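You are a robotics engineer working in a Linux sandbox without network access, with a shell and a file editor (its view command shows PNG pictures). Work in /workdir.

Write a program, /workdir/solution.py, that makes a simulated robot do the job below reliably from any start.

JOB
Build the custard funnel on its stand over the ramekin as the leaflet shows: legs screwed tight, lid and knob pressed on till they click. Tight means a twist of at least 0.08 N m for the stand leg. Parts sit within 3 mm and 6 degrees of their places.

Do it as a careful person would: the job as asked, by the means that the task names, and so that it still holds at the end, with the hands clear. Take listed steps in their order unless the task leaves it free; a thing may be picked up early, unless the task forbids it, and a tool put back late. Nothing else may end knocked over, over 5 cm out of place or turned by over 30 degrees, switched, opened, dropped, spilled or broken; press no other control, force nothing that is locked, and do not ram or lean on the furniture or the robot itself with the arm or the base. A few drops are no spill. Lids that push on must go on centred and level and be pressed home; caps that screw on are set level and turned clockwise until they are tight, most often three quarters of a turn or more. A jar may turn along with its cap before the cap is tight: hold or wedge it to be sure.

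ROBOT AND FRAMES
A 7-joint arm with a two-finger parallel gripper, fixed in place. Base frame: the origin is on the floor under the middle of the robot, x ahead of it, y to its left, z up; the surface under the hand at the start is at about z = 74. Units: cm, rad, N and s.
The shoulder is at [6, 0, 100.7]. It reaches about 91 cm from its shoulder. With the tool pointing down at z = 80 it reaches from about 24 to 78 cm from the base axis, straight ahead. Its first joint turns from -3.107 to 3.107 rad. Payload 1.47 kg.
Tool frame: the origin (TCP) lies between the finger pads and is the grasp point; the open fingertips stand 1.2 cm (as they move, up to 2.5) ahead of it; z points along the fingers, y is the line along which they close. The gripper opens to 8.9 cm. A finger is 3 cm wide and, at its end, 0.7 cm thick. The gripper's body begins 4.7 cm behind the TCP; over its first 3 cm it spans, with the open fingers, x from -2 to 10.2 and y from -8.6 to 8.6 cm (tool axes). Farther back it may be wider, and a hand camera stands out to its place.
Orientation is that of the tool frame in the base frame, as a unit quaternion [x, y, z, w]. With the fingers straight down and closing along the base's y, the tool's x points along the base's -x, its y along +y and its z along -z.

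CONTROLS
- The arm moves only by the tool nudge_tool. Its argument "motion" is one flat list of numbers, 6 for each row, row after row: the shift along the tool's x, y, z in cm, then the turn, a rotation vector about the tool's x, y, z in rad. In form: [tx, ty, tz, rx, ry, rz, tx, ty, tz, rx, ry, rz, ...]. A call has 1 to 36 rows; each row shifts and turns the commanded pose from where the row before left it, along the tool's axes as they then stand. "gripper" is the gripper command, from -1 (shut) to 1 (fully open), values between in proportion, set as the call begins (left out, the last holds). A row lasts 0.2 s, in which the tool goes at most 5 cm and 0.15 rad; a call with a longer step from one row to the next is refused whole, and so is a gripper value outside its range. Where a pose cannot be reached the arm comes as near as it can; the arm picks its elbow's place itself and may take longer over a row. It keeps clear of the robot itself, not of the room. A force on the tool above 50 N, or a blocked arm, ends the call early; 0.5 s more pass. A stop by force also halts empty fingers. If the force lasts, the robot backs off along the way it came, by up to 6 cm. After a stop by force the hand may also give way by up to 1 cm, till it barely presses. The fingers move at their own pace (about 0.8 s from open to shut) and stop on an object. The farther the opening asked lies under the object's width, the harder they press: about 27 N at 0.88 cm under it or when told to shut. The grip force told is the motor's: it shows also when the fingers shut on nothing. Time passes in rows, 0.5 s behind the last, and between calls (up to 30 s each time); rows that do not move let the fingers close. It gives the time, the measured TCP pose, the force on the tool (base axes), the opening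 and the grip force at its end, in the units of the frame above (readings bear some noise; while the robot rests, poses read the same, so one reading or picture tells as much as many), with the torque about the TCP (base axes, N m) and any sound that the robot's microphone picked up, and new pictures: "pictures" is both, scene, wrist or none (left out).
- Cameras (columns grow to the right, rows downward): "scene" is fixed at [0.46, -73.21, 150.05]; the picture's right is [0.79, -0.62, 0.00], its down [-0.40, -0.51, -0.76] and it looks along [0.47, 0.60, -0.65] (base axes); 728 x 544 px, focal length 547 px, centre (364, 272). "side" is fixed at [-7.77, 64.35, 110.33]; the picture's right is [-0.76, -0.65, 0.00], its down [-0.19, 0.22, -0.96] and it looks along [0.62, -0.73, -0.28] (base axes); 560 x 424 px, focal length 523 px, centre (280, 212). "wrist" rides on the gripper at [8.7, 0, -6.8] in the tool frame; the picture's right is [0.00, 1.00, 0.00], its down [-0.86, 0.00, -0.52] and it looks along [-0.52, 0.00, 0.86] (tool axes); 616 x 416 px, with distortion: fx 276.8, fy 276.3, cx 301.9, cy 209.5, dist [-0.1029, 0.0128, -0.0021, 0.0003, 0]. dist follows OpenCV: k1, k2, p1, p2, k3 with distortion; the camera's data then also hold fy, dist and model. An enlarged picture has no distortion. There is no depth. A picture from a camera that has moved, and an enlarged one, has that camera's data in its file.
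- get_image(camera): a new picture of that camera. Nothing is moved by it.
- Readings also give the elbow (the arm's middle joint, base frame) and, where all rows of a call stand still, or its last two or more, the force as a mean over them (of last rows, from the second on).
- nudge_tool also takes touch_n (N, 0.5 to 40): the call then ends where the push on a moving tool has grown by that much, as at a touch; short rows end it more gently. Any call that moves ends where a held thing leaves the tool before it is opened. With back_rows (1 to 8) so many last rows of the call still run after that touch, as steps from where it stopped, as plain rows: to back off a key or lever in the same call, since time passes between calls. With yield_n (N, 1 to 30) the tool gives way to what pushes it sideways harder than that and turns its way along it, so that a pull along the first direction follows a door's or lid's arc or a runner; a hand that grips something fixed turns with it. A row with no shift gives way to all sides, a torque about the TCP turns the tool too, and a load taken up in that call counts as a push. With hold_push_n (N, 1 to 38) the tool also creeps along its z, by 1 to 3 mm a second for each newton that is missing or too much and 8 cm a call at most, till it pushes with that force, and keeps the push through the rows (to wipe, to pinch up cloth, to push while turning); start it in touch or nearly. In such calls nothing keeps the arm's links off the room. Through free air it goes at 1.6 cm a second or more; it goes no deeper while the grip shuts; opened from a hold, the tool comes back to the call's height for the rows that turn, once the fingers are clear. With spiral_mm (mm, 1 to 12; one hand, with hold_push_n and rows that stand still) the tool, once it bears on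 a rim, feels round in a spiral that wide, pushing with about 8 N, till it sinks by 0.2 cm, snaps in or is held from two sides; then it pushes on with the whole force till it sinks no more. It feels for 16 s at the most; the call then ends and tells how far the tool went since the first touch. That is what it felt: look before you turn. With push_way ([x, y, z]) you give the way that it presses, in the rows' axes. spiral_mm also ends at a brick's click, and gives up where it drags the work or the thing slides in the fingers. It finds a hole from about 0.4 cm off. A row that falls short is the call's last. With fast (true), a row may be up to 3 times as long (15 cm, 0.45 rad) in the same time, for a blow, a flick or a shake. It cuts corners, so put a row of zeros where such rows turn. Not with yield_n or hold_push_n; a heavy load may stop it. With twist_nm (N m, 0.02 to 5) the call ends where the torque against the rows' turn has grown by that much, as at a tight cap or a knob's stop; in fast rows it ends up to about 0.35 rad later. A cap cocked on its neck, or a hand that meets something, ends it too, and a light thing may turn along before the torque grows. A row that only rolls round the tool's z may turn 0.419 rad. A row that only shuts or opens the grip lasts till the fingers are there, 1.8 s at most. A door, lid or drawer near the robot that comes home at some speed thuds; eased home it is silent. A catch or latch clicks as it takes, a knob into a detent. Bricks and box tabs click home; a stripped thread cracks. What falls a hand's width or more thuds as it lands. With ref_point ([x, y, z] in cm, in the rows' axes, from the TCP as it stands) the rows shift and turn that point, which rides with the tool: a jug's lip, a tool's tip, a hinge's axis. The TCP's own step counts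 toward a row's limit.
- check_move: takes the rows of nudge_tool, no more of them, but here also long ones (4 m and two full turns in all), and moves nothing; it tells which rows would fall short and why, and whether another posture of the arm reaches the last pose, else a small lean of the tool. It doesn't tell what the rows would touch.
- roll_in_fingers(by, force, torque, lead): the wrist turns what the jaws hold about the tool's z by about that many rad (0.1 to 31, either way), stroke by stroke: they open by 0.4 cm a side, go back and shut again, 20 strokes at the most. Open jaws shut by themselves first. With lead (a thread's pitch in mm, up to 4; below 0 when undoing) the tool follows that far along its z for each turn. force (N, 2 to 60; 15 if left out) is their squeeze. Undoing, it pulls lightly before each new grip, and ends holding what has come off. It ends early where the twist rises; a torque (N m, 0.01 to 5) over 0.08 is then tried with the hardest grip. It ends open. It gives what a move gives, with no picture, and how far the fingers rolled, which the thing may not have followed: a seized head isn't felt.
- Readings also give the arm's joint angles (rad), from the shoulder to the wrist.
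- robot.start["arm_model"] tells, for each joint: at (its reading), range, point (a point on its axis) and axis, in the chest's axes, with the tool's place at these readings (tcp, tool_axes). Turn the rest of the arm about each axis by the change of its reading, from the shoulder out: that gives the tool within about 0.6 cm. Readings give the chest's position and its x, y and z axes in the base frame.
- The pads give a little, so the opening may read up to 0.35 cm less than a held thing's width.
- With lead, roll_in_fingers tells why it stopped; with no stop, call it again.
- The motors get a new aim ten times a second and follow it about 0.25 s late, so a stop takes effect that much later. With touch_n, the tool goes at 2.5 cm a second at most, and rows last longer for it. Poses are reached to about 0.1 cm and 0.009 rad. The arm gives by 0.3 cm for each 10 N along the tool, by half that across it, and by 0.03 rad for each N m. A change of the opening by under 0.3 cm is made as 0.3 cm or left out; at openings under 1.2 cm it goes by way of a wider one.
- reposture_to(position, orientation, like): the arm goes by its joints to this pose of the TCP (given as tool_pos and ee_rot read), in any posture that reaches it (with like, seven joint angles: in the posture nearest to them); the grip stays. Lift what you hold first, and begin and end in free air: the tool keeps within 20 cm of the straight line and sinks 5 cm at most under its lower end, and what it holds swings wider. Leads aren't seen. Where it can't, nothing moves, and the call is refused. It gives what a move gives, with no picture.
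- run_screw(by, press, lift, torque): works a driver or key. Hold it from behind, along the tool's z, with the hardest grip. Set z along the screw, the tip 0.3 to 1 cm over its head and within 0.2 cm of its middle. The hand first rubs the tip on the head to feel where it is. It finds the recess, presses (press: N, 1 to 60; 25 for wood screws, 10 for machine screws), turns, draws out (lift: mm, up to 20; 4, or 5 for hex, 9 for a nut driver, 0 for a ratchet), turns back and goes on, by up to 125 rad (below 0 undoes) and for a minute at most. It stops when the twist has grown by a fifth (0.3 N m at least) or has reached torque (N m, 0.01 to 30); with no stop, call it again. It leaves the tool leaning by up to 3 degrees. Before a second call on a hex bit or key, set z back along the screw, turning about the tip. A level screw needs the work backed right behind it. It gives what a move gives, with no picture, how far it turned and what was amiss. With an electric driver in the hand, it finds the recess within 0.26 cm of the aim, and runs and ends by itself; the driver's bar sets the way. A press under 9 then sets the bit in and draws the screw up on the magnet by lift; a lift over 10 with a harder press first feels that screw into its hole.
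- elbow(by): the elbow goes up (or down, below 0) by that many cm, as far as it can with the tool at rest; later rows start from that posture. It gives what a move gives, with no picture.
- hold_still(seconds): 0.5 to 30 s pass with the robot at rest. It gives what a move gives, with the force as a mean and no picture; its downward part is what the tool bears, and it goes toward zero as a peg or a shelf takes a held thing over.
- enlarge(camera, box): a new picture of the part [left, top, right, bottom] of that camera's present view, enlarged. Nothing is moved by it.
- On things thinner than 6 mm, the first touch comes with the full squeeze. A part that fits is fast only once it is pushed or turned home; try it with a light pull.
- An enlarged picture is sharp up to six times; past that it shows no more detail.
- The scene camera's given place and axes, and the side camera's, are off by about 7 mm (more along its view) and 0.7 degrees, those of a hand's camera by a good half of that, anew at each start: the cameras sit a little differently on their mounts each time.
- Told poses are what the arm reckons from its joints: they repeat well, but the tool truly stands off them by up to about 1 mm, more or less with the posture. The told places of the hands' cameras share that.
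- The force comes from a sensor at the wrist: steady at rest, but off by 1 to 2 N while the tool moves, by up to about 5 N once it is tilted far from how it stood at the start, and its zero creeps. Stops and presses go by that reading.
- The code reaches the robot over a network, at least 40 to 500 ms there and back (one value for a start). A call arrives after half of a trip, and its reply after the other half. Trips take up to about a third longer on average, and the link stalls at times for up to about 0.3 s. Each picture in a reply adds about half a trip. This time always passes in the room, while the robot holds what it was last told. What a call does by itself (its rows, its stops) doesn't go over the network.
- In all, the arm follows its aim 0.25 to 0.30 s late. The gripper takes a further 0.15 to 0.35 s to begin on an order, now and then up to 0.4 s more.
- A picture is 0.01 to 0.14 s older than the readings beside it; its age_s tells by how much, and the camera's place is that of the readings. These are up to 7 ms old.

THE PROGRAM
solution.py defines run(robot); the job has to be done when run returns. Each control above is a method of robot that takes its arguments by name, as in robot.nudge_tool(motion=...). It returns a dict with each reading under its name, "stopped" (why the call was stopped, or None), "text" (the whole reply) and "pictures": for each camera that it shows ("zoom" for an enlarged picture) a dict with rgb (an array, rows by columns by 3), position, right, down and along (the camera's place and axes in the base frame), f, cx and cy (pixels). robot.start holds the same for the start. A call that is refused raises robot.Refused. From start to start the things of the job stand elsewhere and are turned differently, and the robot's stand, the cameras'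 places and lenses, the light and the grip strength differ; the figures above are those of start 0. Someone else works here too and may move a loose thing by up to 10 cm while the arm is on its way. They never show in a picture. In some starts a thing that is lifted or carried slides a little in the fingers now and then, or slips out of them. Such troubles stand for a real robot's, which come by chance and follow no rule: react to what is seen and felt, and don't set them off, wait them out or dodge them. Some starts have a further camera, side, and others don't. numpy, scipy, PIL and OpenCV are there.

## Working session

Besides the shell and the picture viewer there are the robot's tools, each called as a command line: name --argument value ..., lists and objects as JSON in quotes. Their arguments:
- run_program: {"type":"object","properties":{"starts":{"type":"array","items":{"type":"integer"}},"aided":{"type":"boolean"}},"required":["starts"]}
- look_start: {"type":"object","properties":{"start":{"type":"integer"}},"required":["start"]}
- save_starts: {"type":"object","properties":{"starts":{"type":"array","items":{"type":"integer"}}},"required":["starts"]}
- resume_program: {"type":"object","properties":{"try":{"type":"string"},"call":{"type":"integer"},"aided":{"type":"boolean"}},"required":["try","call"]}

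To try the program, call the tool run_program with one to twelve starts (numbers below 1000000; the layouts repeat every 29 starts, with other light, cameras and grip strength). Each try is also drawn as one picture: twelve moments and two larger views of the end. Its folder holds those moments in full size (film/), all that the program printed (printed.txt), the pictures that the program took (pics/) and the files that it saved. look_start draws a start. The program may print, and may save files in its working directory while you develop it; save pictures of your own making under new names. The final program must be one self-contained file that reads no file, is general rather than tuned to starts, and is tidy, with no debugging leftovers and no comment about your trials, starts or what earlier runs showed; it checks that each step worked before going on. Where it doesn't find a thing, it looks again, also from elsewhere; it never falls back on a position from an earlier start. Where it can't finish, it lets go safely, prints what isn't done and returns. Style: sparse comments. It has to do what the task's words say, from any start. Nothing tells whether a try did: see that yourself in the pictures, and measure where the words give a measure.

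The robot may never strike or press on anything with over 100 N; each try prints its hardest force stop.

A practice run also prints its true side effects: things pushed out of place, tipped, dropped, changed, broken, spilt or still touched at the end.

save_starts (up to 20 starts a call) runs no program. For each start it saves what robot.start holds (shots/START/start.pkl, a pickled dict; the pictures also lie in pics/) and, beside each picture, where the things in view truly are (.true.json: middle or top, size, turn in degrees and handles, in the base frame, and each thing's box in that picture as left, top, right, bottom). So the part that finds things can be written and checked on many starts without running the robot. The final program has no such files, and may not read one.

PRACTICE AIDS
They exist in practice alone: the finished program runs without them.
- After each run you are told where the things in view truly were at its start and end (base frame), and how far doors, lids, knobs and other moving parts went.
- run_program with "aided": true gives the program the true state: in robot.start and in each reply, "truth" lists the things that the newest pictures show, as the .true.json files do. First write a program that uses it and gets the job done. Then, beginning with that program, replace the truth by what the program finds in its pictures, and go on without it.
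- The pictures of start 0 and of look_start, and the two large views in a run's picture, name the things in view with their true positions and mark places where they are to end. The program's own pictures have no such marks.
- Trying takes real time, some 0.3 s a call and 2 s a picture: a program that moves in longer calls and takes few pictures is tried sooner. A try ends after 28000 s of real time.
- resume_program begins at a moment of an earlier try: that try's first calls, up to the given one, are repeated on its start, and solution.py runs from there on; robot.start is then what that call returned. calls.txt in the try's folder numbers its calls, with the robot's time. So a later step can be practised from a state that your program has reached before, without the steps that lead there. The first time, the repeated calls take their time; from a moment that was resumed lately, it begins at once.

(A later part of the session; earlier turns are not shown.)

```bash
cd /workdir && cat src/30_vision.py src/35_search.py
```

```text
# ---------------------------------------------------------------- pictures

def sample(image, uv, how=cv2.INTER_LINEAR):
    uv = uv.astype(np.float32)
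    return cv2.remap(image, uv[..., 0], uv[..., 1], how)


class Shot:
    """One picture with its camera; `fix` corrects the told place of the camera."""

    def __init__(self, picture, fix=Pose(), covers=()):
        self.rgb = picture['rgb']
        u, _, vt = np.linalg.svd(np.column_stack([picture[k] for k in ('right', 'down', 'along')]))
        self.told = Pose(picture['position'], u @ vt)
        self.camera = self.told @ fix
        self.f = np.array([picture['f'], picture.get('fy', picture['f'])])
        self.centre = np.array([picture['cx'], picture['cy']]) - 0.5
        self.dist = picture.get('dist')
        self.size = np.array(self.rgb.shape[1::-1])
        self.covers, self.widened = list(covers), {}

    def project(self, P, camera=None):
        q = (camera or self.camera).inv(P)
        x = q[..., :2] / np.maximum(q[..., 2:], 0.5)
        if self.dist is not None:
            k1, k2, p1, p2 = self.dist[:4]
            a, b = np.moveaxis(np.clip(x, -2, 2), -1, 0)
            r = a * a + b * b
            x = x * (1 + k1 * r + k2 * r * r)[..., None] + np.stack(
                [2 * p1 * a * b + p2 * (r + 2 * a * a), p1 * (r + 2 * b * b) + 2 * p2 * a * b], -1)
        return x * self.f + self.centre

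    def shows(self, uv, margin=3):
        return ((uv > margin) & (uv < self.size - 1 - margin)).all(-1)

    def scale(self, p):
        """Pixels per cm at that point."""
        return self.f[0] / norm(p - self.camera.p)

    def across(self, P, T):
        t = unit(self.project(P + 0.02 * T) - self.project(P - 0.02 * T))
        return t[..., ::-1] * [1, -1]

    def clear(self, P, covers=()):
        """Which points are in the picture and behind nothing."""
        seen = self.shows(self.project(P))
        for thing in (*self.covers, *covers):
            if seen.any():
                seen[seen] = ~thing.hides(P[seen], self.camera.p)
        return seen

    def outline(self, things, covers=()):
        """Visible edge points of these things, their tangents, and which share of all they are."""
        found = []
        for thing in things:
            scale = self.scale(thing.middle)
            P, T = thing.outline(self.camera.p, max(min(thing.shape.size, 300 / scale) / 60, 2.5 / scale))
            found.append((P, T, self.clear(P, [t for t in (*things, *covers) if t is not thing])))
        P, T, seen = map(np.concatenate, zip(*found))
        return P[seen], T[seen], seen.mean()

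    def free_of(self, things):
        """A mask of the pixels that show none of these things."""
        free = np.ones(self.rgb.shape[:2], np.uint8)
        for thing in (*self.covers, *things):
            for P in thing.shape.clouds:
                hull = cv2.convexHull(np.clip(self.project(thing.pose(P)), -2000, 2000).astype(np.int32))
                cv2.polylines(cv2.fillConvexPoly(free, hull, 0), [hull], True, 0, 3)
        return cv2.rectangle(free, (0, 0), tuple(int(v) - 1 for v in self.size), 0, 3)

    @cached_property
    def edges(self):
        """Thin edges as vectors of length 0 to 1 at twice the angle of their normal."""
        image = cv2.GaussianBlur(np.log(self.rgb + np.float32(15)), (0, 0), 1.0)
        grey = image.mean(2, keepdims=True)
        image = grey + 1.5 * (image - grey)
        gx, gy = (cv2.Sobel(image, -1, dx, 1 - dx, scale=1 / 8) for dx in (1, 0))
        double = np.dstack([(gx * gx - gy * gy).sum(2), 2 * (gx * gy).sum(2)])
        power, angle = norm(double), np.arctan2(double[..., 1], double[..., 0]) / 2
        uv, n = np.dstack(np.indices(power.shape)[::-1]), np.dstack([np.cos(angle), np.sin(angle)])
        crest = (power >= sample(power, uv + n)) & (power >= sample(power, uv - n))
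        faint = max(4e-4, 12 * np.quantile(power, 0.3)) + 0.1 * cv2.dilate(power, np.ones((7, 7)))
        return double * (crest * power / (power ** 2 + faint ** 2))[..., None]

    @cached_property
    def colours(self):
        r, g, b = np.moveaxis(cv2.GaussianBlur(self.rgb + np.float32(4), (0, 0), 0.7), -1, 0)
        total = r + g + b

        def over(x, level, width):
            return np.clip((x - level) / width + 0.5, 0, 1)

        warm, yellow, cool = np.log(r / g), np.log(g / b), np.log(b / r)
        around = cv2.medianBlur(np.uint8(np.clip(100 * cool + 128, 0, 255)), min(int(self.f[0] / 10), 254) | 1)
        maps = dict(steel=np.zeros_like(r),
                    speck=over(cool - (around - 128.) / 100, 0.2, 0.3) * over(-cool, -0.3, 0.2),
                    blue=over(cool, 0.3, 0.3),
                    orange=over(warm, 0.62, 0.2) * over(yellow, 0.35, 0.2),
                    red=over(warm, 0.72, 0.2) * over(-yellow, -0.3, 0.2),
                    brass=over(yellow, 0.62, 0.2) * over(-warm, -0.55, 0.2),
                    white=over(-np.abs(cool - 0.05), -0.3, 0.15) * over(total / np.median(total), 0.7, 0.3),
                    black=over(-total / np.median(total), -0.45, 0.3))
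        return np.array([maps[c] for c in COLOURS], np.float32)

    def edge_along(self, uv, n, offsets):
        """How strong an edge with normal n lies at these offsets across each point."""
        e = sample(self.edges, uv[:, None] + offsets[:, None] * n[:, None])
        aligned = e[..., 0] * (n[:, :1] ** 2 - n[:, 1:] ** 2) + e[..., 1] * 2 * n[:, :1] * n[:, 1:]
        return np.maximum(0, 4 * aligned - 3 * norm(e))

    def edges_near(self, radius):
        """For each of eight directions, how much more of an edge lies within that radius than for the others."""
        if radius not in self.widened:
            a = np.arange(8) * PI / 4
            maps = np.maximum(0, 3 * self.edges @ np.array([np.cos(a), np.sin(a)], np.float32)
                              - 2 * norm(self.edges)[..., None])
            disc = cv2.getStructuringElement(cv2.MORPH_ELLIPSE, (2 * radius + 1,) * 2)
            maps = np.array([cv2.blur(cv2.dilate(m, disc), (radius | 1,) * 2) for m in np.moveaxis(maps, -1, 0).copy()])
            self.widened[radius] = (maps - 0.7 * maps.mean(0)).astype(np.float16)
        return self.widened[radius]

    def pixels(self, P):
        return np.moveaxis(np.clip(self.project(P) + 0.5, 0, self.size - 1).astype(int), -1, 0)[::-1]


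def rate(things, shots, covers=()):
    """Which share of the visible outline lies on edges, in the worst of the shots."""
    shares = []
    for shot in shots:
        P, T, _ = shot.outline(things, covers)
        if len(P) >= 15:
            width = max(1.5, 0.05 * shot.scale(P.mean(0)))
            found = shot.edge_along(shot.project(P), shot.across(P, T), np.linspace(-width, width, 9)).max(1)
            shares.append(found.sum() / (len(P) + 10))
    return min(shares, default=0)


def fit(things, shots, spread, reach, frame=None, covers=(), mount=None):
    """The motion that draws the things' outline onto the edges of the shots.

    spread: how far they may be off, as shifts and turns in `frame` (else about the first one's middle).
    reach: how far off the edges may lie at first. mount: the like of spread for the camera's own place."""
    frame = frame or Pose(things[0].middle)
    spread = np.r_[spread, mount or []]
    x, free = np.zeros(len(spread)), np.flatnonzero(spread)

    def state(x):
        return frame @ Pose(x[:3], rot(x[3:6])) @ frame.inv, Pose(x[6:9], rot(x[9:])) if mount else Pose()

    for k, sigma in enumerate(np.geomspace(reach, min(reach, 0.03), 12)):
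        motion, fix = state(x)
        if k % 4 == 0:
            outlines = [shot.outline([t.moved(motion) for t in things], covers) for shot in shots]
            outlines = [(motion.inv(P), T @ motion.R, share) for P, T, share in outlines]
        nudged = [state(x + 1e-4 * np.eye(len(x))[i]) for i in free]
        H, g = np.diag(spread[free] ** -2.), -x[free] / spread[free] ** 2
        for shot, (P, T, share) in zip(shots, outlines):
            if len(P) < 8:
                continue
            scale = shot.scale(P.mean(0))
            width = max(1.0, sigma * scale)
            uv, n = shot.project(motion(P), shot.camera @ fix), shot.across(motion(P), T @ motion.R.T)
            offsets = 0.7 * np.arange(-int(4 * width), int(4 * width) + 1)
            w = shot.edge_along(uv, n, offsets) * np.exp(-0.5 * (offsets / width) ** 2)
            miss = w @ offsets / (w.sum(1) + 1e-6)
            trust = w.sum(1) / (w.sum(1) + 0.5) * 30 * share ** 0.5 / len(P) / ((0.02 * scale) ** 2 + (0.4 * width) ** 2)
            J = np.array([((shot.project(m(P), shot.camera @ f) - uv) * n).sum(1) / 1e-4 for m, f in nudged])
            H, g = H + J * trust @ J.T, g + J * trust @ miss
        x[free] += np.linalg.solve(H, g)
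    return state(x) if mount else state(x)[0]


def thinned(count, *arrays):
    pick = np.linspace(0, len(arrays[0]) - 1, min(count, len(arrays[0]))).astype(int)
    return [a[pick] for a in arrays]


def grid(radius, step):
    line = step * np.arange(-int(radius / step), int(radius / step) + 1)
    return np.array([(x, y, 0) for x in line for y in line])


def match(thing, views, shifts, step):
    """How well the thing agrees with the views at each of these shifts, to within about a step."""
    total, weight = 0, 0.4
    for shot, free in views:
        gap = thing.shape.size / 12
        P, T = thinned(70, *thing.outline(shot.camera.p, gap / 2.5))
        n = shot.across(P, T)
        layer = np.round(np.arctan2(n[:, 1], n[:, 0]) / PI * 8).astype(int) % 8
        radius = int(np.clip(0.6 * step * shot.scale(thing.middle) + 0.5, 1, 25))
        v, u = shot.pixels(P + shifts[:, None])
        total = total + (shot.edges_near(radius)[layer, v, u] * free[v, u]).mean(1, dtype=float)
        weight = weight + free[v, u].mean(1)
        P, colour = thing.skin(shot.camera.p, gap)
        if colour.any():
            P, colour = thinned(30, P[colour > 0], colour[colour > 0])
            v, u = shot.pixels(P + shifts[:, None])
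            total = total + 0.5 * (shot.colours[colour, v, u] * free[v, u]).mean(1)
    return total / weight


def has_colour(thing, views, radius):
    colour = COLOURS.index(thing.shape.solids[0].colour)
    P = thing.pose.p + grid(radius, 0.5) + min(thing.shape.middle[2], 3) * UP
    found = [(shot.colours[colour] * free)[tuple(shot.pixels(P))] for shot, free in views]
    return not colour or np.sort(np.sum(found, 0))[-3] > 0.3 * min(2, len(views))


def scan(shape, poses, shots, centre, radius, step, known=(), allowed=None):
    """Likely places of the shape round a centre, as (score, thing), the best first."""
    half, apart = min(radius, max(4, 4 * step)), np.clip(shape.size / 3, 1.5, 3)
    shifts, found = grid(half + step / 2, step), []
    views = [(shot, shot.free_of(known)) for shot in shots]
    for tile in at_height(centre, 0) + grid(radius + 0.99 * half, 2 * half):
        near = shifts if allowed is None else shifts[allowed(tile + shifts)]
        things = [Thing(shape, pose.shifted(tile)) for pose in poses]
        facing = [v for v in views if v[0].shows(v[0].project(things[0].middle), -half * v[0].scale(things[0].middle))]
        if norm((tile - centre)[:2]) > radius + half / 2 or not len(near) or not facing:
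            continue
        if radius <= half or has_colour(things[0], facing, half):
            scores = np.array([match(thing, facing, near, step) for thing in things])
            for _ in range(3):
                i, j = np.unravel_index(scores.argmax(), scores.shape)
                found.append((scores[i, j], things[i].moved(Pose(near[j]))))
                scores[:, norm(near - near[j]) < apart] = -1
    best = []
    for score, thing in sorted(found, key=lambda f: -f[0]):
        if score > 0 and all(norm(thing.middle - t.middle) > apart for _, t in best):
            best.append((score, thing))
    return best
```

```bash
cd /workdir && cat src/40_arm.py src/50_bench.py src/55_find.py
```

```text
# ---------------------------------------------------------------- the arm

class Trouble(Exception):
    """A step went otherwise than planned."""


def polar(pose):
    """A tool pose as radius, azimuth, height, heading from the azimuth, and swing off the vertical."""
    tip = swing(-UP, pose.axis)
    a, heading = azimuth(pose.p), bearing((tip.T @ pose.R)[:, 0])
    return np.r_[norm((pose.p - SHOULDER)[:2]), a, pose.p[2], wrap(heading - a), rotvec(tip) @ rz(a)]


def from_polar(q):
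    return Pose(at_height(SHOULDER + q[0] * radial(q[1]), q[2]), rz(q[1]) @ rot(q[4:]) @ attitude(q[3]))


def lean_of(pose):
    return PI - pose.tilt


def wrist_of(pose):
    flange = pose.p - 24.7 * pose.axis
    inward = SHOULDER + 15 * UP - flange
    return flange + 7.6 * unit(inward - inward @ pose.axis * pose.axis) - SHOULDER


def reachable(pose, heading=2.5):
    wrist = wrist_of(pose)
    return norm(wrist) < 63.3 and norm(wrist[:2]) > 12.5 + 8 * norm(pose.axis[:2]) and abs(polar(pose)[3]) < heading


def within_reach(pose):
    while norm(wrist_of(pose)) > 63.5:
        pose = pose.shifted(-0.3 * radial(azimuth(pose.p)))
    return pose


def steps_along(curve, stride=4.0):
    """Poses along curve(0..1) that lie at most a row apart, with a soft start and end."""
    poses = [curve(s) for s in np.linspace(0, 1, 17)]
    rows = max(max(norm(b.p - a.p) / stride, norm(rotvec(a.R.T @ b.R)) / 0.13) for a, b in zip(poses, poses[1:]))
    n = int(16 * rows) + 1
    marks = np.arange(1, n + 1) if n < 3 else np.r_[0.4, np.arange(1, n), n - 0.4, n]
    return [curve(s) for s in marks / n]


def straight(a, b, stride=4.0):
    w = rotvec(a.R.T @ b.R)
    return steps_along(lambda s: Pose(a.p + s * (b.p - a.p), a.R @ rot(s * w)), stride)


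def gap_to(boxes, tool, cloud):
    """The least distance between the boxes of the hand and these points."""
    q = tool.inv(cloud[norm(cloud - tool.p) < 30])[:, None]
    return np.maximum(boxes[:, 0::2] - q, q - boxes[:, 1::2]).max(2).min(initial=9)


class Arm:
    def __init__(self, robot):
        self.robot, self.fix, self.clicks = robot, Pose(), 0
        self.read(robot.start)
        self.lens = Shot(robot.get_image(camera='wrist')['pictures']['wrist'])
        self.mount = self.tool.inv @ self.lens.told

    def read(self, reply):
        self.tool = Pose(reply['tool_pos'], Rotation.from_quat(reply['ee_rot']).as_matrix())
        self.width, self.roll = reply['width'], reply['joint angles'][6]
        self.force, self.torque = np.array(reply['wrist_force']), np.array(reply['ft_torque'])
        self.stopped = reply.get('stopped')
        self.clicks += any(line.startswith('heard') and ('snap' in line or 'click' in line)
                           for line in reply.get('text', '').splitlines())

    def rows(self, rows, **options):
        """True if nothing stopped them."""
        self.read(self.robot.nudge_tool(motion=np.ravel(rows).astype(float).tolist(), **options))
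        return not self.stopped

    def follow(self, poses, width=None, **options):
        if width is not None:
            options['gripper'] = float(np.clip(width / 4.45 - 1, -1, 1))
        while poses:
            path = [self.tool]
            while poses and len(path) <= 36:
                a, b = path[-1], poses[0]
                if norm(b.p - a.p) > 4.9 or norm(rotvec(a.R.T @ b.R)) > 0.148:
                    poses = straight(a, b) + poses[1:]
                path, poses = path + poses[:1], poses[1:]
            if not self.rows([np.r_[a.inv(b.p), rotvec(a.R.T @ b.R)] for a, b in zip(path, path[1:])], **options):
                return False
        return True

    def line(self, pose, stride=4.0, **options):
        return self.follow(straight(self.tool, pose, stride), **options)

    def rise(self, by, **options):
        return self.line(within_reach(self.tool.shifted(by * UP)), **options)

    def grip(self, width):
        self.follow([self.tool], width)

    def spin(self, by):
        n = int(abs(by) / 0.4) + 1
        return self.rows([[0, 0, 0, 0, 0, by / n]] * n)

    def swing_between(self, start, goal):
        """The way round the shoulder, which keeps the wrist off its stops."""
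        a, b = polar(start), polar(goal)
        a[3] = wrap(a[3] + self.roll) - self.roll
        return steps_along(lambda s: from_polar(a + s * (b - a)))

    def fingers(self):
        boxes = hand_boxes(self.width)[:9] + 0.05 * np.array([-1, 1] * 3)
        return Thing(Shape(*[box(*b) for b in boxes], gap=0.8), self.tool)

    def shoot(self, things=(), margin=0.5):
        """A picture of the hand camera, enlarged on these things if there are any."""
        size, frame = self.lens.size, None
        if things:
            P = np.concatenate([t.cloud + d for t in things for d in margin * np.r_[np.eye(3), -np.eye(3)]])
            uv = np.clip(self.lens.project(P, self.tool @ self.mount @ self.fix), 0, size)
            half = size * np.clip((np.ptp(uv, axis=0) / size).max() / 2, 1 / 12, 0.5)
            centre = np.clip((uv.min(0) + uv.max(0)) / 2, half, size - half)
            frame = np.r_[centre - half, centre + half].round().astype(int).tolist()
        if frame and frame[2] - frame[0] < 0.85 * size[0]:
            picture = self.robot.enlarge(camera='wrist', box=frame)['pictures']['zoom']
        else:
            picture = self.robot.get_image(camera='wrist')['pictures']['wrist']
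        return Shot(picture, self.fix, [self.fingers()])


# ---------------------------------------------------------------- what is where, and the ways between

PLANAR = np.array([1, 1, 0, 0, 0, 0.15])


class Bench:
    def __init__(self, robot):
        self.robot, self.arm = robot, Arm(robot)
        self.leaflet, self.trays, self.holders = None, [], {}
        self.loose, self.stand = {}, {}
        self.held = None

    @property
    def foot(self):
        return self.stand['foot']

    def parts(self, but=None):
        return [t for name, t in {**self.loose, **self.stand}.items() if name != but]

    def obstacles(self, but=None):
        return [t for t in (*self.parts(but), *self.holders.values(), *self.trays, self.leaflet) if t]

    def covers(self, thing):
        """What may hide this thing."""
        return [t for t in (*self.parts(), *self.holders.values())
                if t is not thing and norm((t.middle - thing.middle)[:2]) < 14]

    def shoot(self, things=(), margin=0.5):
        shot = self.arm.shoot(things, margin)
        if self.held:
            shot.covers.append(self.held.moved(self.arm.tool))
        return shot

    def boxes(self, width=None):
        boxes = hand_boxes(self.arm.width if width is None else width)
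        if self.held:
            boxes = np.r_[boxes, [np.c_[self.held.cloud.min(0), self.held.cloud.max(0)].ravel()]]
        return boxes

    def hang(self, tool):
        """How far the hand and what it holds reach below the TCP."""
        boxes = self.boxes()
        corners = np.minimum(boxes[:, 0::2] * tool.R[2], boxes[:, 1::2] * tool.R[2])
        return -corners.sum(1).min()

    def is_clear(self, poses, margin, things=None):
        cloud = np.concatenate([np.zeros((0, 3))] + [t.cloud for t in (self.obstacles() if things is None else things)])
        boxes = self.boxes()
        return all(gap_to(boxes, pose, cloud) > margin for pose in poses)

    def travel(self, goal, width=None):
        """Goes to a pose: straight if that is near and free, else over everything."""
        arm, here = self.arm, self.arm.tool
        path = straight(here, goal)
        near = norm((goal.p - here.p)[:2]) < 20 and abs(polar(goal)[3] - polar(here)[3]) < 1.2
        if not (near and self.is_clear(path[:-1], 1.2)):
            top = max([t.cloud[:, 2].max() for t in self.parts()] + [90.5 if len(self.stand) < 7 else 0])
            for extra in np.arange(4 if self.held else 2, 17, 4):
                a, b = (Pose(at_height(q.p, max(q.p[2], top + extra + self.hang(q))), q.R) for q in (here, goal))
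                over = [within_reach(q) for q in arm.swing_between(a, b)]
                if self.is_clear(over, 1.8):
                    break
            path = (straight(here, a) if a.p[2] > here.p[2] else []) + over + (straight(b, goal) if b.p[2] > goal.p[2] else [])
        if not arm.follow([within_reach(q) for q in path], width):
            raise Trouble(f'the way was cut short: {arm.stopped}')

    def viewpoints(self, thing, R, margin=2., slant=0.38):
        """Poses with these tool axes that show a thing from the left and from the right."""
        for side in sorted((-slant, slant), key=lambda s: s * R[:, 1] @ (self.arm.tool.p - thing.middle)):
            for distance in np.arange(max(15, 1.1 * thing.shape.size + 2.5 * margin + 5), 60, 1.5):
                pose = within_reach(Pose(thing.middle - R @ (self.arm.mount.p + distance * unit(
                    np.array([-0.3, side, 1]))), R))
                if pose.p[2] - self.hang(pose) > 80.5 and self.is_clear([pose], 2.5):
                    break
            yield pose

    def look_at(self, things, R, margin=2., slant=0.38):
        shots = []
        for pose in self.viewpoints(things[0], R, margin, slant):
            self.travel(pose, 8.9)
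            shots.append(self.shoot(things, margin))
        return shots

    def sweep(self, middle, offsets=(-0.62, -0.2, 0.2, 0.62), radius=47):
        """Wide pictures from high over the table."""
        shots = []
        for a in sorted(middle + np.array(offsets), reverse=bool(azimuth(self.arm.tool.p) > middle)):
            self.travel(Pose(at_height(SHOULDER + radius * radial(a), 109), attitude(a, 0.45)))
            shots.append(self.shoot())
        return shots

    def on_table(self, P):
        distance = norm((P - SHOULDER)[:, :2])
        if self.leaflet is None:
            return distance > 22
        q = self.leaflet.pose.inv(P + TABLE * UP)
        return (distance > 19) & (distance < 90) & ((q[:, 0] < 0) | (abs(q[:, 1]) > 21))

    def levels(self, name):
        spot = {**STAND_TRAY, **VALVE_TRAY}.get(name)
        return [TABLE] if name == 'foot' else [BOARD, TABLE] + ([TABLE + spot[2]] if spot else [])

    def candidates(self, name, shots, centre, radius, fallen=False):
        """Rough places of a part in wide pictures."""
        kind = kind_of(name)
        shape = SPECK if kind == 'spring' else SHAPES[kind]
        step = 0.3 if kind in ('leg', 'plunger') else np.clip(shape.size / 16, 0.3, 1)
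        poses = stances(kind, self.levels(name), 1.5 * step, fallen)
        found = scan(shape, poses, shots, centre, radius, step, self.parts(name), self.on_table)
        return [(score, Thing(SHAPES[kind], thing.pose)) for score, thing in found]

    # ---- the first look round

    def spot_foot(self):
        arm = self.arm
        arm.line(within_reach(Pose(at_height(arm.tool.p, 109), arm.tool.R)))
        for look in (lambda: [Shot(self.robot.get_image(camera='scene')['pictures']['scene'])],
                     lambda: self.sweep(azimuth(arm.tool.p), (-0.3, 0.3)),
                     lambda: self.sweep(azimuth(arm.tool.p) / 2, (-0.5, 0, 0.5), 42)):
            for score, foot in self.candidates('foot', look(), SHOULDER, 70)[:1]:
                if score > 0.48:
                    return foot
        raise Trouble('the foot is not to be seen')

    def calibrate(self):
        """Finds how the hand camera truly sits, from views all round the foot."""
        arm, shots = self.arm, []
        for heading, z, x, y in ((0, 102, -4, 9), (0, 94, 0, -8), (2.1, 94, -5, 0), (2.1, 102, 3, -9),
                                 (-2.1, 102, -5, -6), (-2.1, 94, 2, 7)):
            R = attitude(azimuth(self.foot.middle) + heading)
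            pose = within_reach(Pose(at_height(self.foot.middle, z) + R @ [x, y, 0], R))
            while not self.is_clear([pose], 2.5):
                pose = within_reach(pose.shifted(2 * UP))
            self.travel(pose)
            shots.append(arm.shoot([self.foot], 1.2))
        for reach in (0.9, 0.15):
            motion, fix = fit([self.foot], shots, 2 * PLANAR, reach, mount=[0.5] * 3 + [0.01] * 3)
            self.stand['foot'], arm.fix = self.foot.moved(motion), arm.fix @ fix
            for shot in shots:
                shot.camera = shot.told @ arm.fix
        return rate([self.foot], shots) > 0.35

    def find_leaflet(self, shots):
        a = azimuth(self.foot.middle)
        poses = [Pose(TABLE * UP, rz(a + d) @ rot([0, 0.533, 0])) for d in np.arange(-0.9, 0.91, 0.1)]
        for score, leaflet in scan(LEAFLET, poses, shots, self.foot.middle + 20 * radial(a), 20, 1.5)[:1]:
            if score > 0.5:
                self.leaflet = leaflet.moved(fit([leaflet], shots, 2 * PLANAR, 1.5))

    def find_trays(self, shots):
        """The two boards, and from them the parts that stand in holders."""
        ahead = self.leaflet.pose.yaw if self.leaflet else azimuth(self.foot.middle)
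        poses = [Pose(TABLE * UP, rz(ahead + d)) for d in np.arange(-0.42, 0.43, 0.07)]
        for side in (-1, 1):
            centre = self.foot.middle + 28 * side * radial(ahead + PI / 2)
            for score, tray in scan(TRAY, poses, shots, centre, 14, 1.0, [self.foot])[:1]:
                if score > 0.2:
                    self.trays.append(tray.moved(fit([tray], shots, PLANAR, 0.8)))
        for score, ring in self.candidates('ring', shots, self.foot.middle, 42)[:1]:
            for tray in self.trays:
                spots = STAND_TRAY if norm(tray.middle - ring.middle) < 22 else VALVE_TRAY
                for name, spot in spots.items():
                    kind = kind_of(name)
                    pose = tray.pose @ Pose(spot, rz(0 if kind == 'ring' else PI / 2))
                    self.loose[name] = Thing(SHAPES[kind], pose)
                    if kind in HOLDERS:
                        self.holders[name] = Thing(HOLDERS[kind], pose)

    def survey(self):
        for attempt in range(3):
            self.stand['foot'] = self.spot_foot()
            shots = self.sweep(azimuth(self.foot.middle))
            for score, foot in self.candidates('foot', shots, self.foot.middle, 12)[:1]:
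                self.stand['foot'] = foot.moved(fit([foot], shots, PLANAR, 0.7))
            self.find_leaflet(shots)
            if self.calibrate():
                break
            self.arm.fix = Pose()
        else:
            raise Trouble('the hand camera could not be set by the foot')
        for shot in shots:
            shot.camera = shot.told @ self.arm.fix
        self.find_trays(shots)
        for name in ('lid', 'ramekin', 'strainer', 'knob', 'spring'):
            centre, radius = (self.loose['bar'], 26) if name == 'spring' and 'bar' in self.loose else (self.foot, 55)
            for score, thing in self.candidates(name, shots, centre.middle, radius, fallen=True)[:1]:
                self.loose[name] = thing


# ---------------------------------------------------------------- finding things exactly

LOOSELY = np.array([0.6, 0.6, 0.2, 0.1, 0.1, 0.2])
SURE = 0.24


def settle(thing, shots, spread, reach, covers=(), frame=None):
    """The thing fitted to the shots, as (rating, thing)."""
    thing = thing.moved(fit([thing], shots, spread, reach, frame, covers))
    return rate([thing], shots, covers), thing


def best_of(found):
    return max(found, key=lambda f: f[0], default=(0, None))


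class Finder(Bench):
    def facing(self, thing, turn=0.):
        a = azimuth(thing.middle)
        for lean in np.arange(0, 0.95, 0.15):
            R = rz(a) @ rot([0, -lean, 0]) @ attitude(turn)
            if reachable(Pose(thing.middle + R @ [-4, 0, -8 - 0.7 * thing.shape.size], R)):
                break
        return R

    def look_around(self, p):
        """Two wide pictures of the place."""
        region = Thing(Shape(box(-9, 9, -9, 9, 0, 4)), Pose(p))
        shots = []
        for pose in self.viewpoints(region, self.facing(region)):
            self.travel(pose)
            shots.append(self.shoot())
        return shots

    def examine(self, name, guess, turn=0.):
        """The part as a close look shows it near the guess, or None."""
        kind = kind_of(name)
        self.loose[name] = guess
        shots, covers = self.look_at([guess], self.facing(guess, turn)), self.covers(guess)
        step = 0.12 if kind == 'spring' else np.clip(guess.shape.size / 30, 0.15, 0.25)
        poses = stances(kind, self.levels(name), 2 * step, fallen=True)
        found = scan(guess.shape, poses, shots, guess.middle, 2.2, step, covers)
        rating, thing = best_of(settle(t, shots, LOOSELY, reach, covers)
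                                for t, reach in [(guess, 0.5)] + [(t, 0.25) for _, t in found[:2]])
        rating, thing = settle(thing, shots, LOOSELY, 0.15, covers)
        if kind == 'spring' and thing.pose.axis @ (UP - 0.5 * radial(azimuth(thing.middle))) < 0:
            thing = Thing(thing.shape, thing.pose.turned(rot(PI * thing.pose.R[:, 0]), thing.middle))
        if thing.pose.tilt < 0.045:
            thing = Thing(thing.shape, thing.pose.turned(swing(thing.pose.axis, UP), thing.middle))
        return thing if rating > SURE else None

    def guesses(self, name):
        """Where a part may be: where it was, near there, anywhere."""
        last = self.loose.get(name)
        if last:
            yield last, 0
            self.loose.pop(name)
            shots = self.look_around(at_height(last.middle, BOARD))
            for _, thing in self.candidates(name, shots, last.middle, 14, fallen=True)[:2]:
                yield thing, 0.9
        for radius, turn in ((47, -0.9), (36, 0)):
            self.loose.pop(name, None)
            shots = self.sweep(azimuth(self.foot.middle), radius=radius)
            self.find_stand(shots)
            for _, thing in self.candidates(name, shots, self.foot.middle, 55, fallen=True)[:3]:
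                yield thing, turn

    def locate(self, name):
        for guess, turn in self.guesses(name):
            thing = self.examine(name, guess, turn)
            if thing:
                self.loose[name] = thing
                return thing
        self.loose.pop(name, None)
        raise Trouble('it is not to be seen')

    # ---- the stand

    @property
    def anchor(self):
        """The part of the stand that is best seen from above."""
        return 'ring' if 'ring' in self.stand else 'foot'

    def shift_stand(self, motion):
        self.stand = {name: thing.moved(motion) for name, thing in self.stand.items()}

    def track_stand(self, shots, reach=0.3):
        """Follows a small shift of the stand; False if it is not there."""
        anchor = self.stand[self.anchor]
        covers = self.covers(anchor)
        motion = fit([anchor], shots, reach * PLANAR, reach, covers=covers)
        covers = [t.moved(motion) if t in self.stand.values() else t for t in covers]
        if rate([anchor.moved(motion)], shots, covers) < SURE:
            return False
        self.shift_stand(motion)
        return True

    def find_stand(self, shots):
        """Finds the stand anew in wide pictures."""
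        if self.track_stand(shots):
            return True
        anchor, before = self.stand[self.anchor], self.stand
        poses = stances(self.anchor, [anchor.pose.p[2]], 1.0)
        for _, thing in scan(anchor.shape, poses, shots, anchor.middle, 16, 0.7)[:2]:
            thing = thing.moved(fit([thing], shots, PLANAR, 0.6))
            motions = [thing.pose @ Pose(R=rz(a)) @ anchor.pose.inv for a in THIRDS]
            self.shift_stand(max(motions, key=lambda m: rate([t.moved(m) for t in before.values()], shots)
                                 - 0.01 * abs(m.yaw)))
            if self.track_stand(shots):
                return True
            self.stand = before
        return False

    def search_stand(self):
        anchor = self.stand[self.anchor]
        if not (self.find_stand(self.look_around(anchor.middle)) or self.find_stand(self.sweep(azimuth(anchor.middle)))):
            raise Trouble('the stand is not to be seen')
```

```bash
cd /workdir && cat src/58_plan.py src/60_job.py
```

```text
# ---------------------------------------------------------------- choosing grips

ROUND = np.arange(16) * PI / 8
Hold = namedtuple('Hold', 'cost tool opening contact')
Placing = namedtuple('Placing', 'cost spin lift stroke')
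REGRIP = 7.0


def corners_of(boxes):
    return np.array([(b[i], b[j], b[k]) for b in boxes for i in (0, 1) for j in (2, 3) for k in (4, 5)])


def tidy(kind, pose):
    """The pose of a round part, spun so that its y axis is level; of a lying leg, as the jaws will roll it."""
    if KINDS[kind].period and pose.tilt < 0.5:
        return pose
    return Pose(pose.p, rz(bearing(pose.axis)) @ rot([0, pose.tilt, 0]) @ rz(KINDS[kind].period / 2))


def slant_cost(lean):
    return 2 * lean ** 2 + 0.7 * abs(lean)


class Planner(Finder):
    def over_ground(self, P):
        on_tray = np.zeros(len(P), bool)
        for tray in self.trays:
            on_tray |= (abs(tray.pose.inv(P)[:, :2]) < [16.1, 15.1]).all(1)
        return (P[:, 2] - np.where(on_tray, BOARD, TABLE)).min()

    def seat(self, name, spin=0.):
        """Where the part belongs."""
        kind, foot = kind_of(name), self.foot.pose
        if kind == 'leg':
            p = foot(LEG_SPOTS[int(name[-1]) - 1])
        else:
            p = self.stand.get('funnel', self.stand[self.anchor]).middle
        return Pose(at_height(p, TABLE + KINDS[kind].seat), rz(foot.yaw + spin))

    def spins(self, kind):
        if kind == 'bar':
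            ahead = (self.leaflet.pose.yaw if self.leaflet else azimuth(self.foot.middle)) - self.foot.pose.yaw
            return min(THIRDS, key=lambda a: abs(wrap(a - ahead, PI))) + np.array([-PI / 2, PI / 2])
        return THIRDS if kind == 'ring' else ROUND

    def placings(self, name, held):
        """The ways to bring a part that is held so to its seat, the best first."""
        kind = kind_of(name)
        spec, grip, found = KINDS[kind], GRIPS[kind], []
        stand = np.concatenate([t.cloud for t in self.stand.values()])
        others = np.concatenate([t.cloud for t in self.obstacles(name) if t not in self.stand.values()] or [stand[:0]])
        boxes = np.r_[hand_boxes(grip.width)[:8], hand_boxes(grip.opening)]
        for spin in self.spins(kind):
            tool = self.seat(name, spin) @ held.inv
            if lean_of(tool) < 1.1 and reachable(tool) and reachable(tool.shifted((spec.entry - spec.seat + 2) * UP)):
                for lift in np.arange(0, spec.drop + 0.01, 0.2):
                    gap = gap_to(boxes, tool.shifted(lift * UP), stand)
                    if gap > 0.04:
                        room = gap_to(boxes, tool.shifted(lift * UP), others)
                        cost = 0.1 * abs(polar(tool)[3]) + 0.3 * lift + max(0, 1 - gap) + max(0, 2.5 - room)
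                        if room > 0.6:
                            found.append((Placing(cost, spin, lift, 0), polar(tool)[3]))
                        break
        if kind == 'leg':
            headings = np.array([h for _, h in found])
            for i, (placing, heading) in enumerate(found):
                stroke = 0
                while (abs(headings - (heading - stroke - PI / 8)) < 0.15).any():
                    stroke += PI / 8
                found[i] = placing._replace(cost=1.5 - 0.3 * stroke, stroke=stroke), heading
        return sorted(placing for placing, _ in found)

    def approaches(self, kind, pose):
        """Tool axes that could take a part, as (cost, direction in the part, lean against its axis, axes)."""
        grip = GRIPS[kind]
        for way in {'leg': np.arange(6) * PI / 3, 'ring': THIRDS, 'bar': (-PI / 2, PI / 2)}.get(kind, ROUND):
            for side in (1, -1) if grip.radius else (1,):
                for lean in np.arange(-1.7, 1.75, 0.1):
                    R = pose.R @ attitude(way + side * PI / 2, lean)
                    tool = Pose(pose(grip.height * UP), R)
                    if abs(R[2, 1]) < 0.25 and lean_of(tool) < 1.05:
                        cost = 2 * lean_of(tool) ** 2 + 0.1 * abs(polar(tool)[3]) + 0.2 * (R[2, 0] < -0.15)
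                        yield cost + min(slant_cost(lean), REGRIP), way, lean, R

    def reach_for(self, kind, pose, way, lean, R):
        """The deepest such grip that keeps the fingertips off the ground and off the part's own ledges."""
        grip = GRIPS[kind]
        spot = pose(grip.radius * radial(way) + grip.height * UP)
        low = np.clip(-2.5 * lean, -1, 1) if pose.tilt < 0.5 else np.clip(-2.5 * R[2, 0], -1.2, 1.2)
        tips = corners_of(np.r_[hand_boxes(grip.width)[[0, 4]], hand_boxes(grip.width + 1.2)[[0, 4]]])
        for depth in np.arange(grip.depth, 0.12, -0.05):
            contact = np.array([low, 0, fingertip(grip.width) - depth])
            tool = Pose(spot - R @ contact, R)
            if self.over_ground(tool(tips)) > 0.12 and pose.inv(tool(tips))[:, 2].min() > grip.floor - 0.01:
                return depth / grip.depth, tool, contact
        return 0, tool, contact

    def choose_hold(self, name, thing):
        kind = kind_of(name)
        grip, pose = GRIPS[kind], tidy(kind, thing.pose)
        near = [t.cloud for t in self.obstacles(name) if t not in self.trays and t is not self.holders.get(name)]
        best, placed, least = None, {}, 0
        for cost, way, lean, R in sorted(self.approaches(kind, pose), key=lambda a: a[0]):
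            if best and cost + least - 0.2 > best.cost:
                break
            share, tool, contact = self.reach_for(kind, pose, way, lean, R)
            body = hand_boxes(grip.opening)[[2, 3, 6, 7, 8, 9, 10, 11]]
            if not (share and reachable(tool) and reachable(tool.shifted(5 * UP))
                    and self.over_ground(tool(corners_of(body))) > 0.6 and gap_to(body, tool, thing.cloud) > 0.2):
                continue
            for opening in (grip.opening, grip.width + 1.0):
                boxes = hand_boxes(opening)
                gaps = np.array([min(gap_to(boxes, tool.shifted(h * UP), P) for h in (0, 4)) for P in near])
                total = cost + 1.2 * (1 - share) + 0.3 * (opening < grip.opening) + (np.maximum(0, 1 - gaps) ** 2).sum()
                if gaps.min() < -0.15 or best and total > best.cost:
                    continue
                held = tool.inv @ pose
                key = (round(lean, 1), round(held.p[1]), round(share, 1))
                if key not in placed:
                    placed[key] = min([p.cost for p in self.placings(name, held)],
                                      default=max(0, REGRIP - slant_cost(lean)))
                if not best or total + placed[key] < best.cost:
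                    best = Hold(total + placed[key], tool, opening, contact)
                    least = min(placed[key], 0.8)
        if not best:
            raise Trouble('there is no way to take it')
        return best

    def parking(self, name, rest):
        """A roomy place on a board for the held part, resting as it did, but with its top toward the robot."""
        shape, found = self.held.shape, []
        cloud = np.concatenate([t.cloud for t in self.obstacles(name) if t not in self.trays])
        spots = [tray.pose([x, y, 0]) for tray in self.trays for x in (-11, -8, -5) for y in np.arange(-10, 11, 2.5)]
        for spot in spots:
            for turn in (0, -0.6, 0.6, -1.2, 1.2):
                R = rz(azimuth(spot) + PI + turn - bearing(rest.axis) if rest.tilt > 0.5 else turn) @ rest.R
                pose = Pose(at_height(spot - R @ shape.middle, BOARD - (shape.cloud @ R[2]).min()), R)
                tool = pose @ self.held.pose.inv
                room = norm((cloud - spot)[:, :2]).min() - shape.size / 2
                if reachable(tool) and room > 1.5 and gap_to(self.boxes(), tool, cloud) > 1:
                    found.append((min(room, 9) - 3 * abs(turn) - 0.2 * abs(polar(tool)[0] - 48), pose))
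        return best_of(found)[1] or rest
# ---------------------------------------------------------------- the job

PRESSED = ('lid', 'knob')
TIGHT = 0.15


class Builder(Planner):
    def __init__(self, robot):
        super().__init__(robot)
        self.contact, self.rest, self.fast = None, None, set()

    def holds(self, name):
        width = GRIPS[kind_of(name)].width
        return 0.6 * width < self.arm.width < width + 0.45

    def fetch(self, name):
        arm, thing = self.arm, self.locate(name)
        hold = self.choose_hold(name, thing)
        over = thing.cloud[:, 2].max() + 1.5 - hold.tool(corners_of(hand_boxes(hold.opening)))[:, 2].min()
        self.travel(hold.tool.shifted(over * UP), hold.opening)
        rating, seen = settle(thing, [self.shoot([thing], 0.8)], [0.1, 0.1, 0.01, 0, 0, 0], 0.2, self.covers(thing))
        if rating < SURE:
            raise Trouble('it is no longer where it was')
        tool = hold.tool.shifted(seen.middle - thing.middle)
        if not arm.follow([tool.shifted(h * UP) for h in np.linspace(over, 0, int(over / 0.3) + 2)], touch_n=4):
            raise Trouble('the fingers met something')
        arm.grip(0)
        if not self.holds(name):
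            raise Trouble('the fingers missed it')
        slip = (arm.tool.inv @ tool)(hold.contact) - hold.contact
        self.rest, self.contact = tidy('leg', seen.pose) if kind_of(name) == 'leg' else seen.pose, hold.contact
        self.held = Thing(seen.shape, (arm.tool.inv @ self.rest).shifted(-slip * EY))
        del self.loose[name]
        arm.rise(0.3)
        if not (arm.follow([tool.shifted(h * UP) for h in np.r_[0.5:1.5:0.15, 1.7:5.3:0.5]], touch_n=6) and self.holds(name)):
            self.let_go(name)
            raise Trouble('it did not come up')

    def check_grip(self, name):
        """Measures how the part sits in the fingers by now."""
        arm = self.arm
        if not self.holds(name):
            raise Trouble('it slipped out of the fingers')
        thing, frame = self.held.moved(arm.tool), arm.tool @ Pose(self.contact)
        shots, found = [arm.shoot([thing], 0.8)], []
        for slides, turns in ((np.arange(-0.4, 3, 0.4), [0]), (np.arange(-0.4, 1.7, 0.4), [-0.3, -0.15, 0.15, 0.3])):
            for slide, turn in product(slides, turns):
                guess = Thing(thing.shape, thing.pose.turned(rot(turn * frame.R[:, 1]), frame.p).shifted(-slide * UP))
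                rating, guess = settle(guess, shots, [0.06, 0.05, 0.12, 0.03, 0.03, 0.03], 0.25, frame=frame)
                found.append((rating - 0.02 * abs(slide), guess))
            rating, best = best_of(found)
            if rating > 2 * SURE:
                break
        if rating < SURE:
            raise Trouble('it is not to be made out in the fingers')
        self.held = best.moved(arm.tool.inv)

    def tool_at(self, name, spin, height):
        """The tool's pose with the held part that far over its seat, and in line with the rod where there is one."""
        spec, seat = KINDS[kind_of(name)], self.seat(name, spin)
        if 'plunger' in self.stand:
            aside = at_height(self.stand['plunger'].pose(14.9 * UP) - seat.p, 0)
            seat = seat.shifted(aside * np.clip(height / (spec.entry - spec.seat - 1), 0, 1))
        return seat.shifted(height * UP) @ self.held.pose.inv

    def line_up(self, name, attempt):
        """Brings the held part over its place, with the stand in sight."""
        spec = KINDS[kind_of(name)]
        low = spec.entry - spec.seat + 1
        high = max(t.cloud[:, 2].max() for t in self.stand.values()) + 3.5 - TABLE - spec.seat
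        for height in (max(high, low + 2), low):
            options = self.placings(name, self.held.pose)
            if not options:
                self.set_down(name, self.parking(name, self.rest))
                raise Trouble('it needs another grip')
            if height > low:
                placing = options[min(attempt, len(options) - 1)]
                self.travel(self.tool_at(name, placing.spin, height))
            else:
                placing = min(options, key=lambda p: abs(wrap(p.spin - placing.spin)))
                if not self.arm.line(self.tool_at(name, placing.spin, height), 0.5, touch_n=5):
                    raise Trouble('it met something')
            if not self.track_stand([self.shoot([self.stand[self.anchor]], 1)]):
                self.search_stand()
                raise Trouble('the stand has been moved')
            self.check_grip(name)
        return placing

    def lower(self, name, placing):
        """Feels the part down to its seat, or as far as the fingers can go; where it sticks, tries round about."""
        arm, spec = self.arm, KINDS[kind_of(name)]
        height, end = spec.entry - spec.seat, placing.lift or -0.5
        arm.line(self.tool_at(name, placing.spin, height))
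        for k in range(13):
            aside = 0.1 * np.sqrt(k) * radial(2.4 * k)
            arm.follow([self.tool_at(name, placing.spin, h).shifted(aside)
                        for h in np.linspace(height, end, int((height - end) / 0.13) + 2)], touch_n=3)
            height = self.held.moved(arm.tool).pose.p[2] - TABLE - spec.seat
            if not self.holds(name):
                raise Trouble('it slipped out of the fingers')
            if height < placing.lift + spec.slack:
                return
            height += 0.45
            arm.rise(0.45)
        raise Trouble('it does not go down')

    def let_go(self, name):
        self.loose[name], self.held = self.held.moved(self.arm.tool), None
        self.arm.grip(GRIPS[kind_of(name)].opening)

    def set_down(self, name, pose):
        tool = pose @ self.held.pose.inv
        self.travel(tool.shifted(7 * UP))
        self.arm.line(tool.shifted(-0.3 * UP), 0.2, touch_n=3)
        self.let_go(name)

    def deliver(self, name, attempt):
        arm, kind = self.arm, kind_of(name)
        placing = self.line_up(name, attempt)
        clicks = arm.clicks
        self.lower(name, placing)
        if kind == 'leg':
            self.start_thread(placing.stroke)
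        if kind in PRESSED and not placing.lift:
            arm.line(arm.tool.shifted(-3.2 * UP), 0.08, touch_n=24)
        if kind in PRESSED and arm.clicks > clicks:
            self.fast.add(name)
            off = self.held.moved(arm.tool).middle - self.stand['ring'].middle
            arm.line(arm.tool.shifted(-at_height(off, 0)), 0.1, touch_n=5)
        self.let_go(name)

    # ---- fastening

    def turn(self, about, by, step, twist):
        """Turns clockwise about an upright axis, pushing down; True if that much more twist ended it."""
        arm = self.arm
        arm.follow([arm.tool.turned(rz(-a), about) for a in np.linspace(0, by, int(by / step) + 2)[1:]],
                   push_way=(-arm.tool.R[2]).tolist(), hold_push_n=4, twist_nm=twist)
        return 'torque' in (arm.stopped or '')

    def start_thread(self, stroke):
        arm = self.arm
        self.turn(self.held.moved(arm.tool).pose(12 * UP), stroke, 0.14, 0.08)
        arm.rise(0.25)
        if arm.rise(0.9, stride=0.06, touch_n=4):
            raise Trouble('the thread did not take')

    def tighten(self, slack):
        arm = self.arm
        for _ in range(4):
            if not self.turn(arm.tool.p, 0.25, 0.015, max(0.04, TIGHT - (slack - arm.torque[2]))):
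                return False
            if arm.torque[2] < slack + 0.015:
                return True

    def screw(self, name):
        """Turns a leg whose thread has taken, stroke by stroke, till it is tight."""
        arm = self.arm
        top = at_height(self.loose[name].pose(12 * UP), TABLE + 15.2)
        for _ in range(9):
            flat = self.loose[name].pose.yaw + PI / 2 - azimuth(top)
            heading = 2.65 - (2.65 - flat) % (PI / 3)
            tool = Pose(top, attitude(azimuth(top) + heading))
            if norm(arm.tool.p - top) > 2.5:
                self.travel(tool.shifted(6 * UP), GRIPS['leg'].opening)
            else:
                if lean_of(arm.tool) > 0.04:
                    arm.line(Pose(top, attitude(azimuth(top) + polar(arm.tool)[3])))
                arm.spin(polar(arm.tool)[3] - heading)
            if not arm.line(tool, 0.4, touch_n=5):
                raise Trouble('the fingers met something')
            slack = arm.torque[2]
            arm.grip(0)
            if not self.holds(name):
                raise Trouble('it is not between the fingers')
            self.held = self.loose[name].moved(arm.tool.inv)
            if self.turn(arm.tool.p, min(4.85, heading + 2.4), 0.14, 0.05) and self.tighten(slack):
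                self.fast.add(name)
            self.let_go(name)
            if name in self.fast:
                return
        raise Trouble('it does not get tight')

    def press(self, name):
        """Presses a part that sits on the rod home with the fingertips."""
        arm, thing, clicks = self.arm, self.loose[name], self.arm.clicks
        width, top = (4.4, 0.95) if name == 'lid' else (0, 3.0)
        tool = Pose(thing.pose(top * UP) + fingertip(width) * UP, attitude(azimuth(thing.middle)))
        self.travel(tool.shifted(6 * UP), width)
        arm.line(tool.shifted(0.5 * UP), 0.4, touch_n=4)
        arm.line(tool.shifted(-3.2 * UP), 0.08, touch_n=32)
        if arm.clicks > clicks:
            self.fast.add(name)

    # ---- checking

    def inspect(self, name):
        """Looks at the part on the stand; how far over its seat it sits, or None if it is not on there."""
        kind, let_go = kind_of(name), self.loose[name]
        seated = Thing(let_go.shape, self.seat(name, let_go.pose.yaw - self.foot.pose.yaw))
        self.loose[name] = seated
        self.arm.rise(4)
        if kind == 'spring':
            shots = self.look_at([seated], attitude(azimuth(seated.middle), 0.29), 1, 0.17)
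        else:
            shots = self.look_at([seated, self.stand[self.anchor]], self.facing(seated), 1)
        if kind != 'spring' and not self.track_stand(shots, 0.5):
            del self.loose[name]
            self.search_stand()
            self.loose[name] = Thing(seated.shape, self.seat(name, let_go.pose.yaw - self.foot.pose.yaw))
            raise Trouble('the stand has been moved')
        for other, spread in (('funnel', [0.1, 0.1, 0, 0, 0, 0]), ('plunger', [0.05, 0.05, 0, 0.02, 0.02, 0])):
            if other in self.stand:
                thing = self.stand[other]
                rating, thing = settle(thing, shots, spread, 0.25, self.covers(thing), Pose(thing.pose.p))
                if rating > SURE:
                    self.stand[other] = thing
        covers, seat = self.covers(seated), self.seat(name, let_go.pose.yaw - self.foot.pose.yaw)
        home, high = (settle(Thing(seated.shape, pose), shots, [0.2, 0.2, 0.2, 0.04, 0.04, 0.05], 0.3, covers)
                      for pose in (seat, let_go.pose))
        rating, thing = high if high[0] > home[0] + 0.1 else home
        if rating < SURE:
            return None
        self.loose[name] = thing
        aside = norm((thing.middle - seat.p)[:2]) > (0.6 if 'plunger' in self.stand or kind == 'plunger' else 0.28)
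        turned = kind == 'bar' and abs(wrap(thing.pose.yaw - self.foot.pose.yaw - self.spins(kind)[0], PI)) > 0.08
        return None if aside or turned or thing.pose.tilt > 0.09 else thing.pose.p[2] - seat.p[2]

    def back_off(self, name):
        """After a trouble: notes a lost part, and gets the hand into free air."""
        arm = self.arm
        if self.held and not self.holds(name):
            self.let_go(name)
            last = self.loose[name]
            self.loose[name] = Thing(last.shape, stance(last.shape, BOARD).shifted(at_height(last.middle, 0)))
        if not self.held and arm.width < GRIPS[kind_of(name)].opening - 0.3:
            arm.grip(GRIPS[kind_of(name)].opening)
        arm.rise(np.clip(108 - arm.tool.p[2], 0, 9), stride=1.5)

    def mount(self, name):
        kind, placed, tries = kind_of(name), False, 0
        for _ in range(9):
            try:
                if not placed:
                    if not self.held:
                        self.fetch(name)
                    tries += 1
                    self.deliver(name, tries - 1)
                    placed = True
                    if kind == 'leg':
                        self.screw(name)
                height = self.inspect(name)
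                if height is None or height > KINDS[kind].slack:
                    placed = name in self.fast
                    raise Trouble('it is not in its place')
                if name in self.fast or kind not in (*PRESSED, 'leg'):
                    self.stand[name] = self.loose.pop(name)
                    return
                (self.screw if kind == 'leg' else self.press)(name)
            except Trouble as trouble:
                print(f'{name}: {trouble}')
                self.back_off(name)
        if self.held:
            self.set_down(name, self.rest)
        raise Trouble(f'the {name} could not be fitted')

    def withdraw(self):
        arm = self.arm
        arm.line(within_reach(Pose(at_height(arm.tool.p, max(arm.tool.p[2], 110)), arm.tool.R)), width=8.9)


def run(robot):
    builder = Builder(robot)
    try:
        builder.survey()
        for name in STEPS:
            builder.mount(name)
        print('The funnel is built.')
    except (Trouble, robot.Refused) as trouble:
        print(f'Stopped: {trouble}. Not done:', ', '.join(name for name in STEPS if name not in builder.stand))
    builder.withdraw()
```

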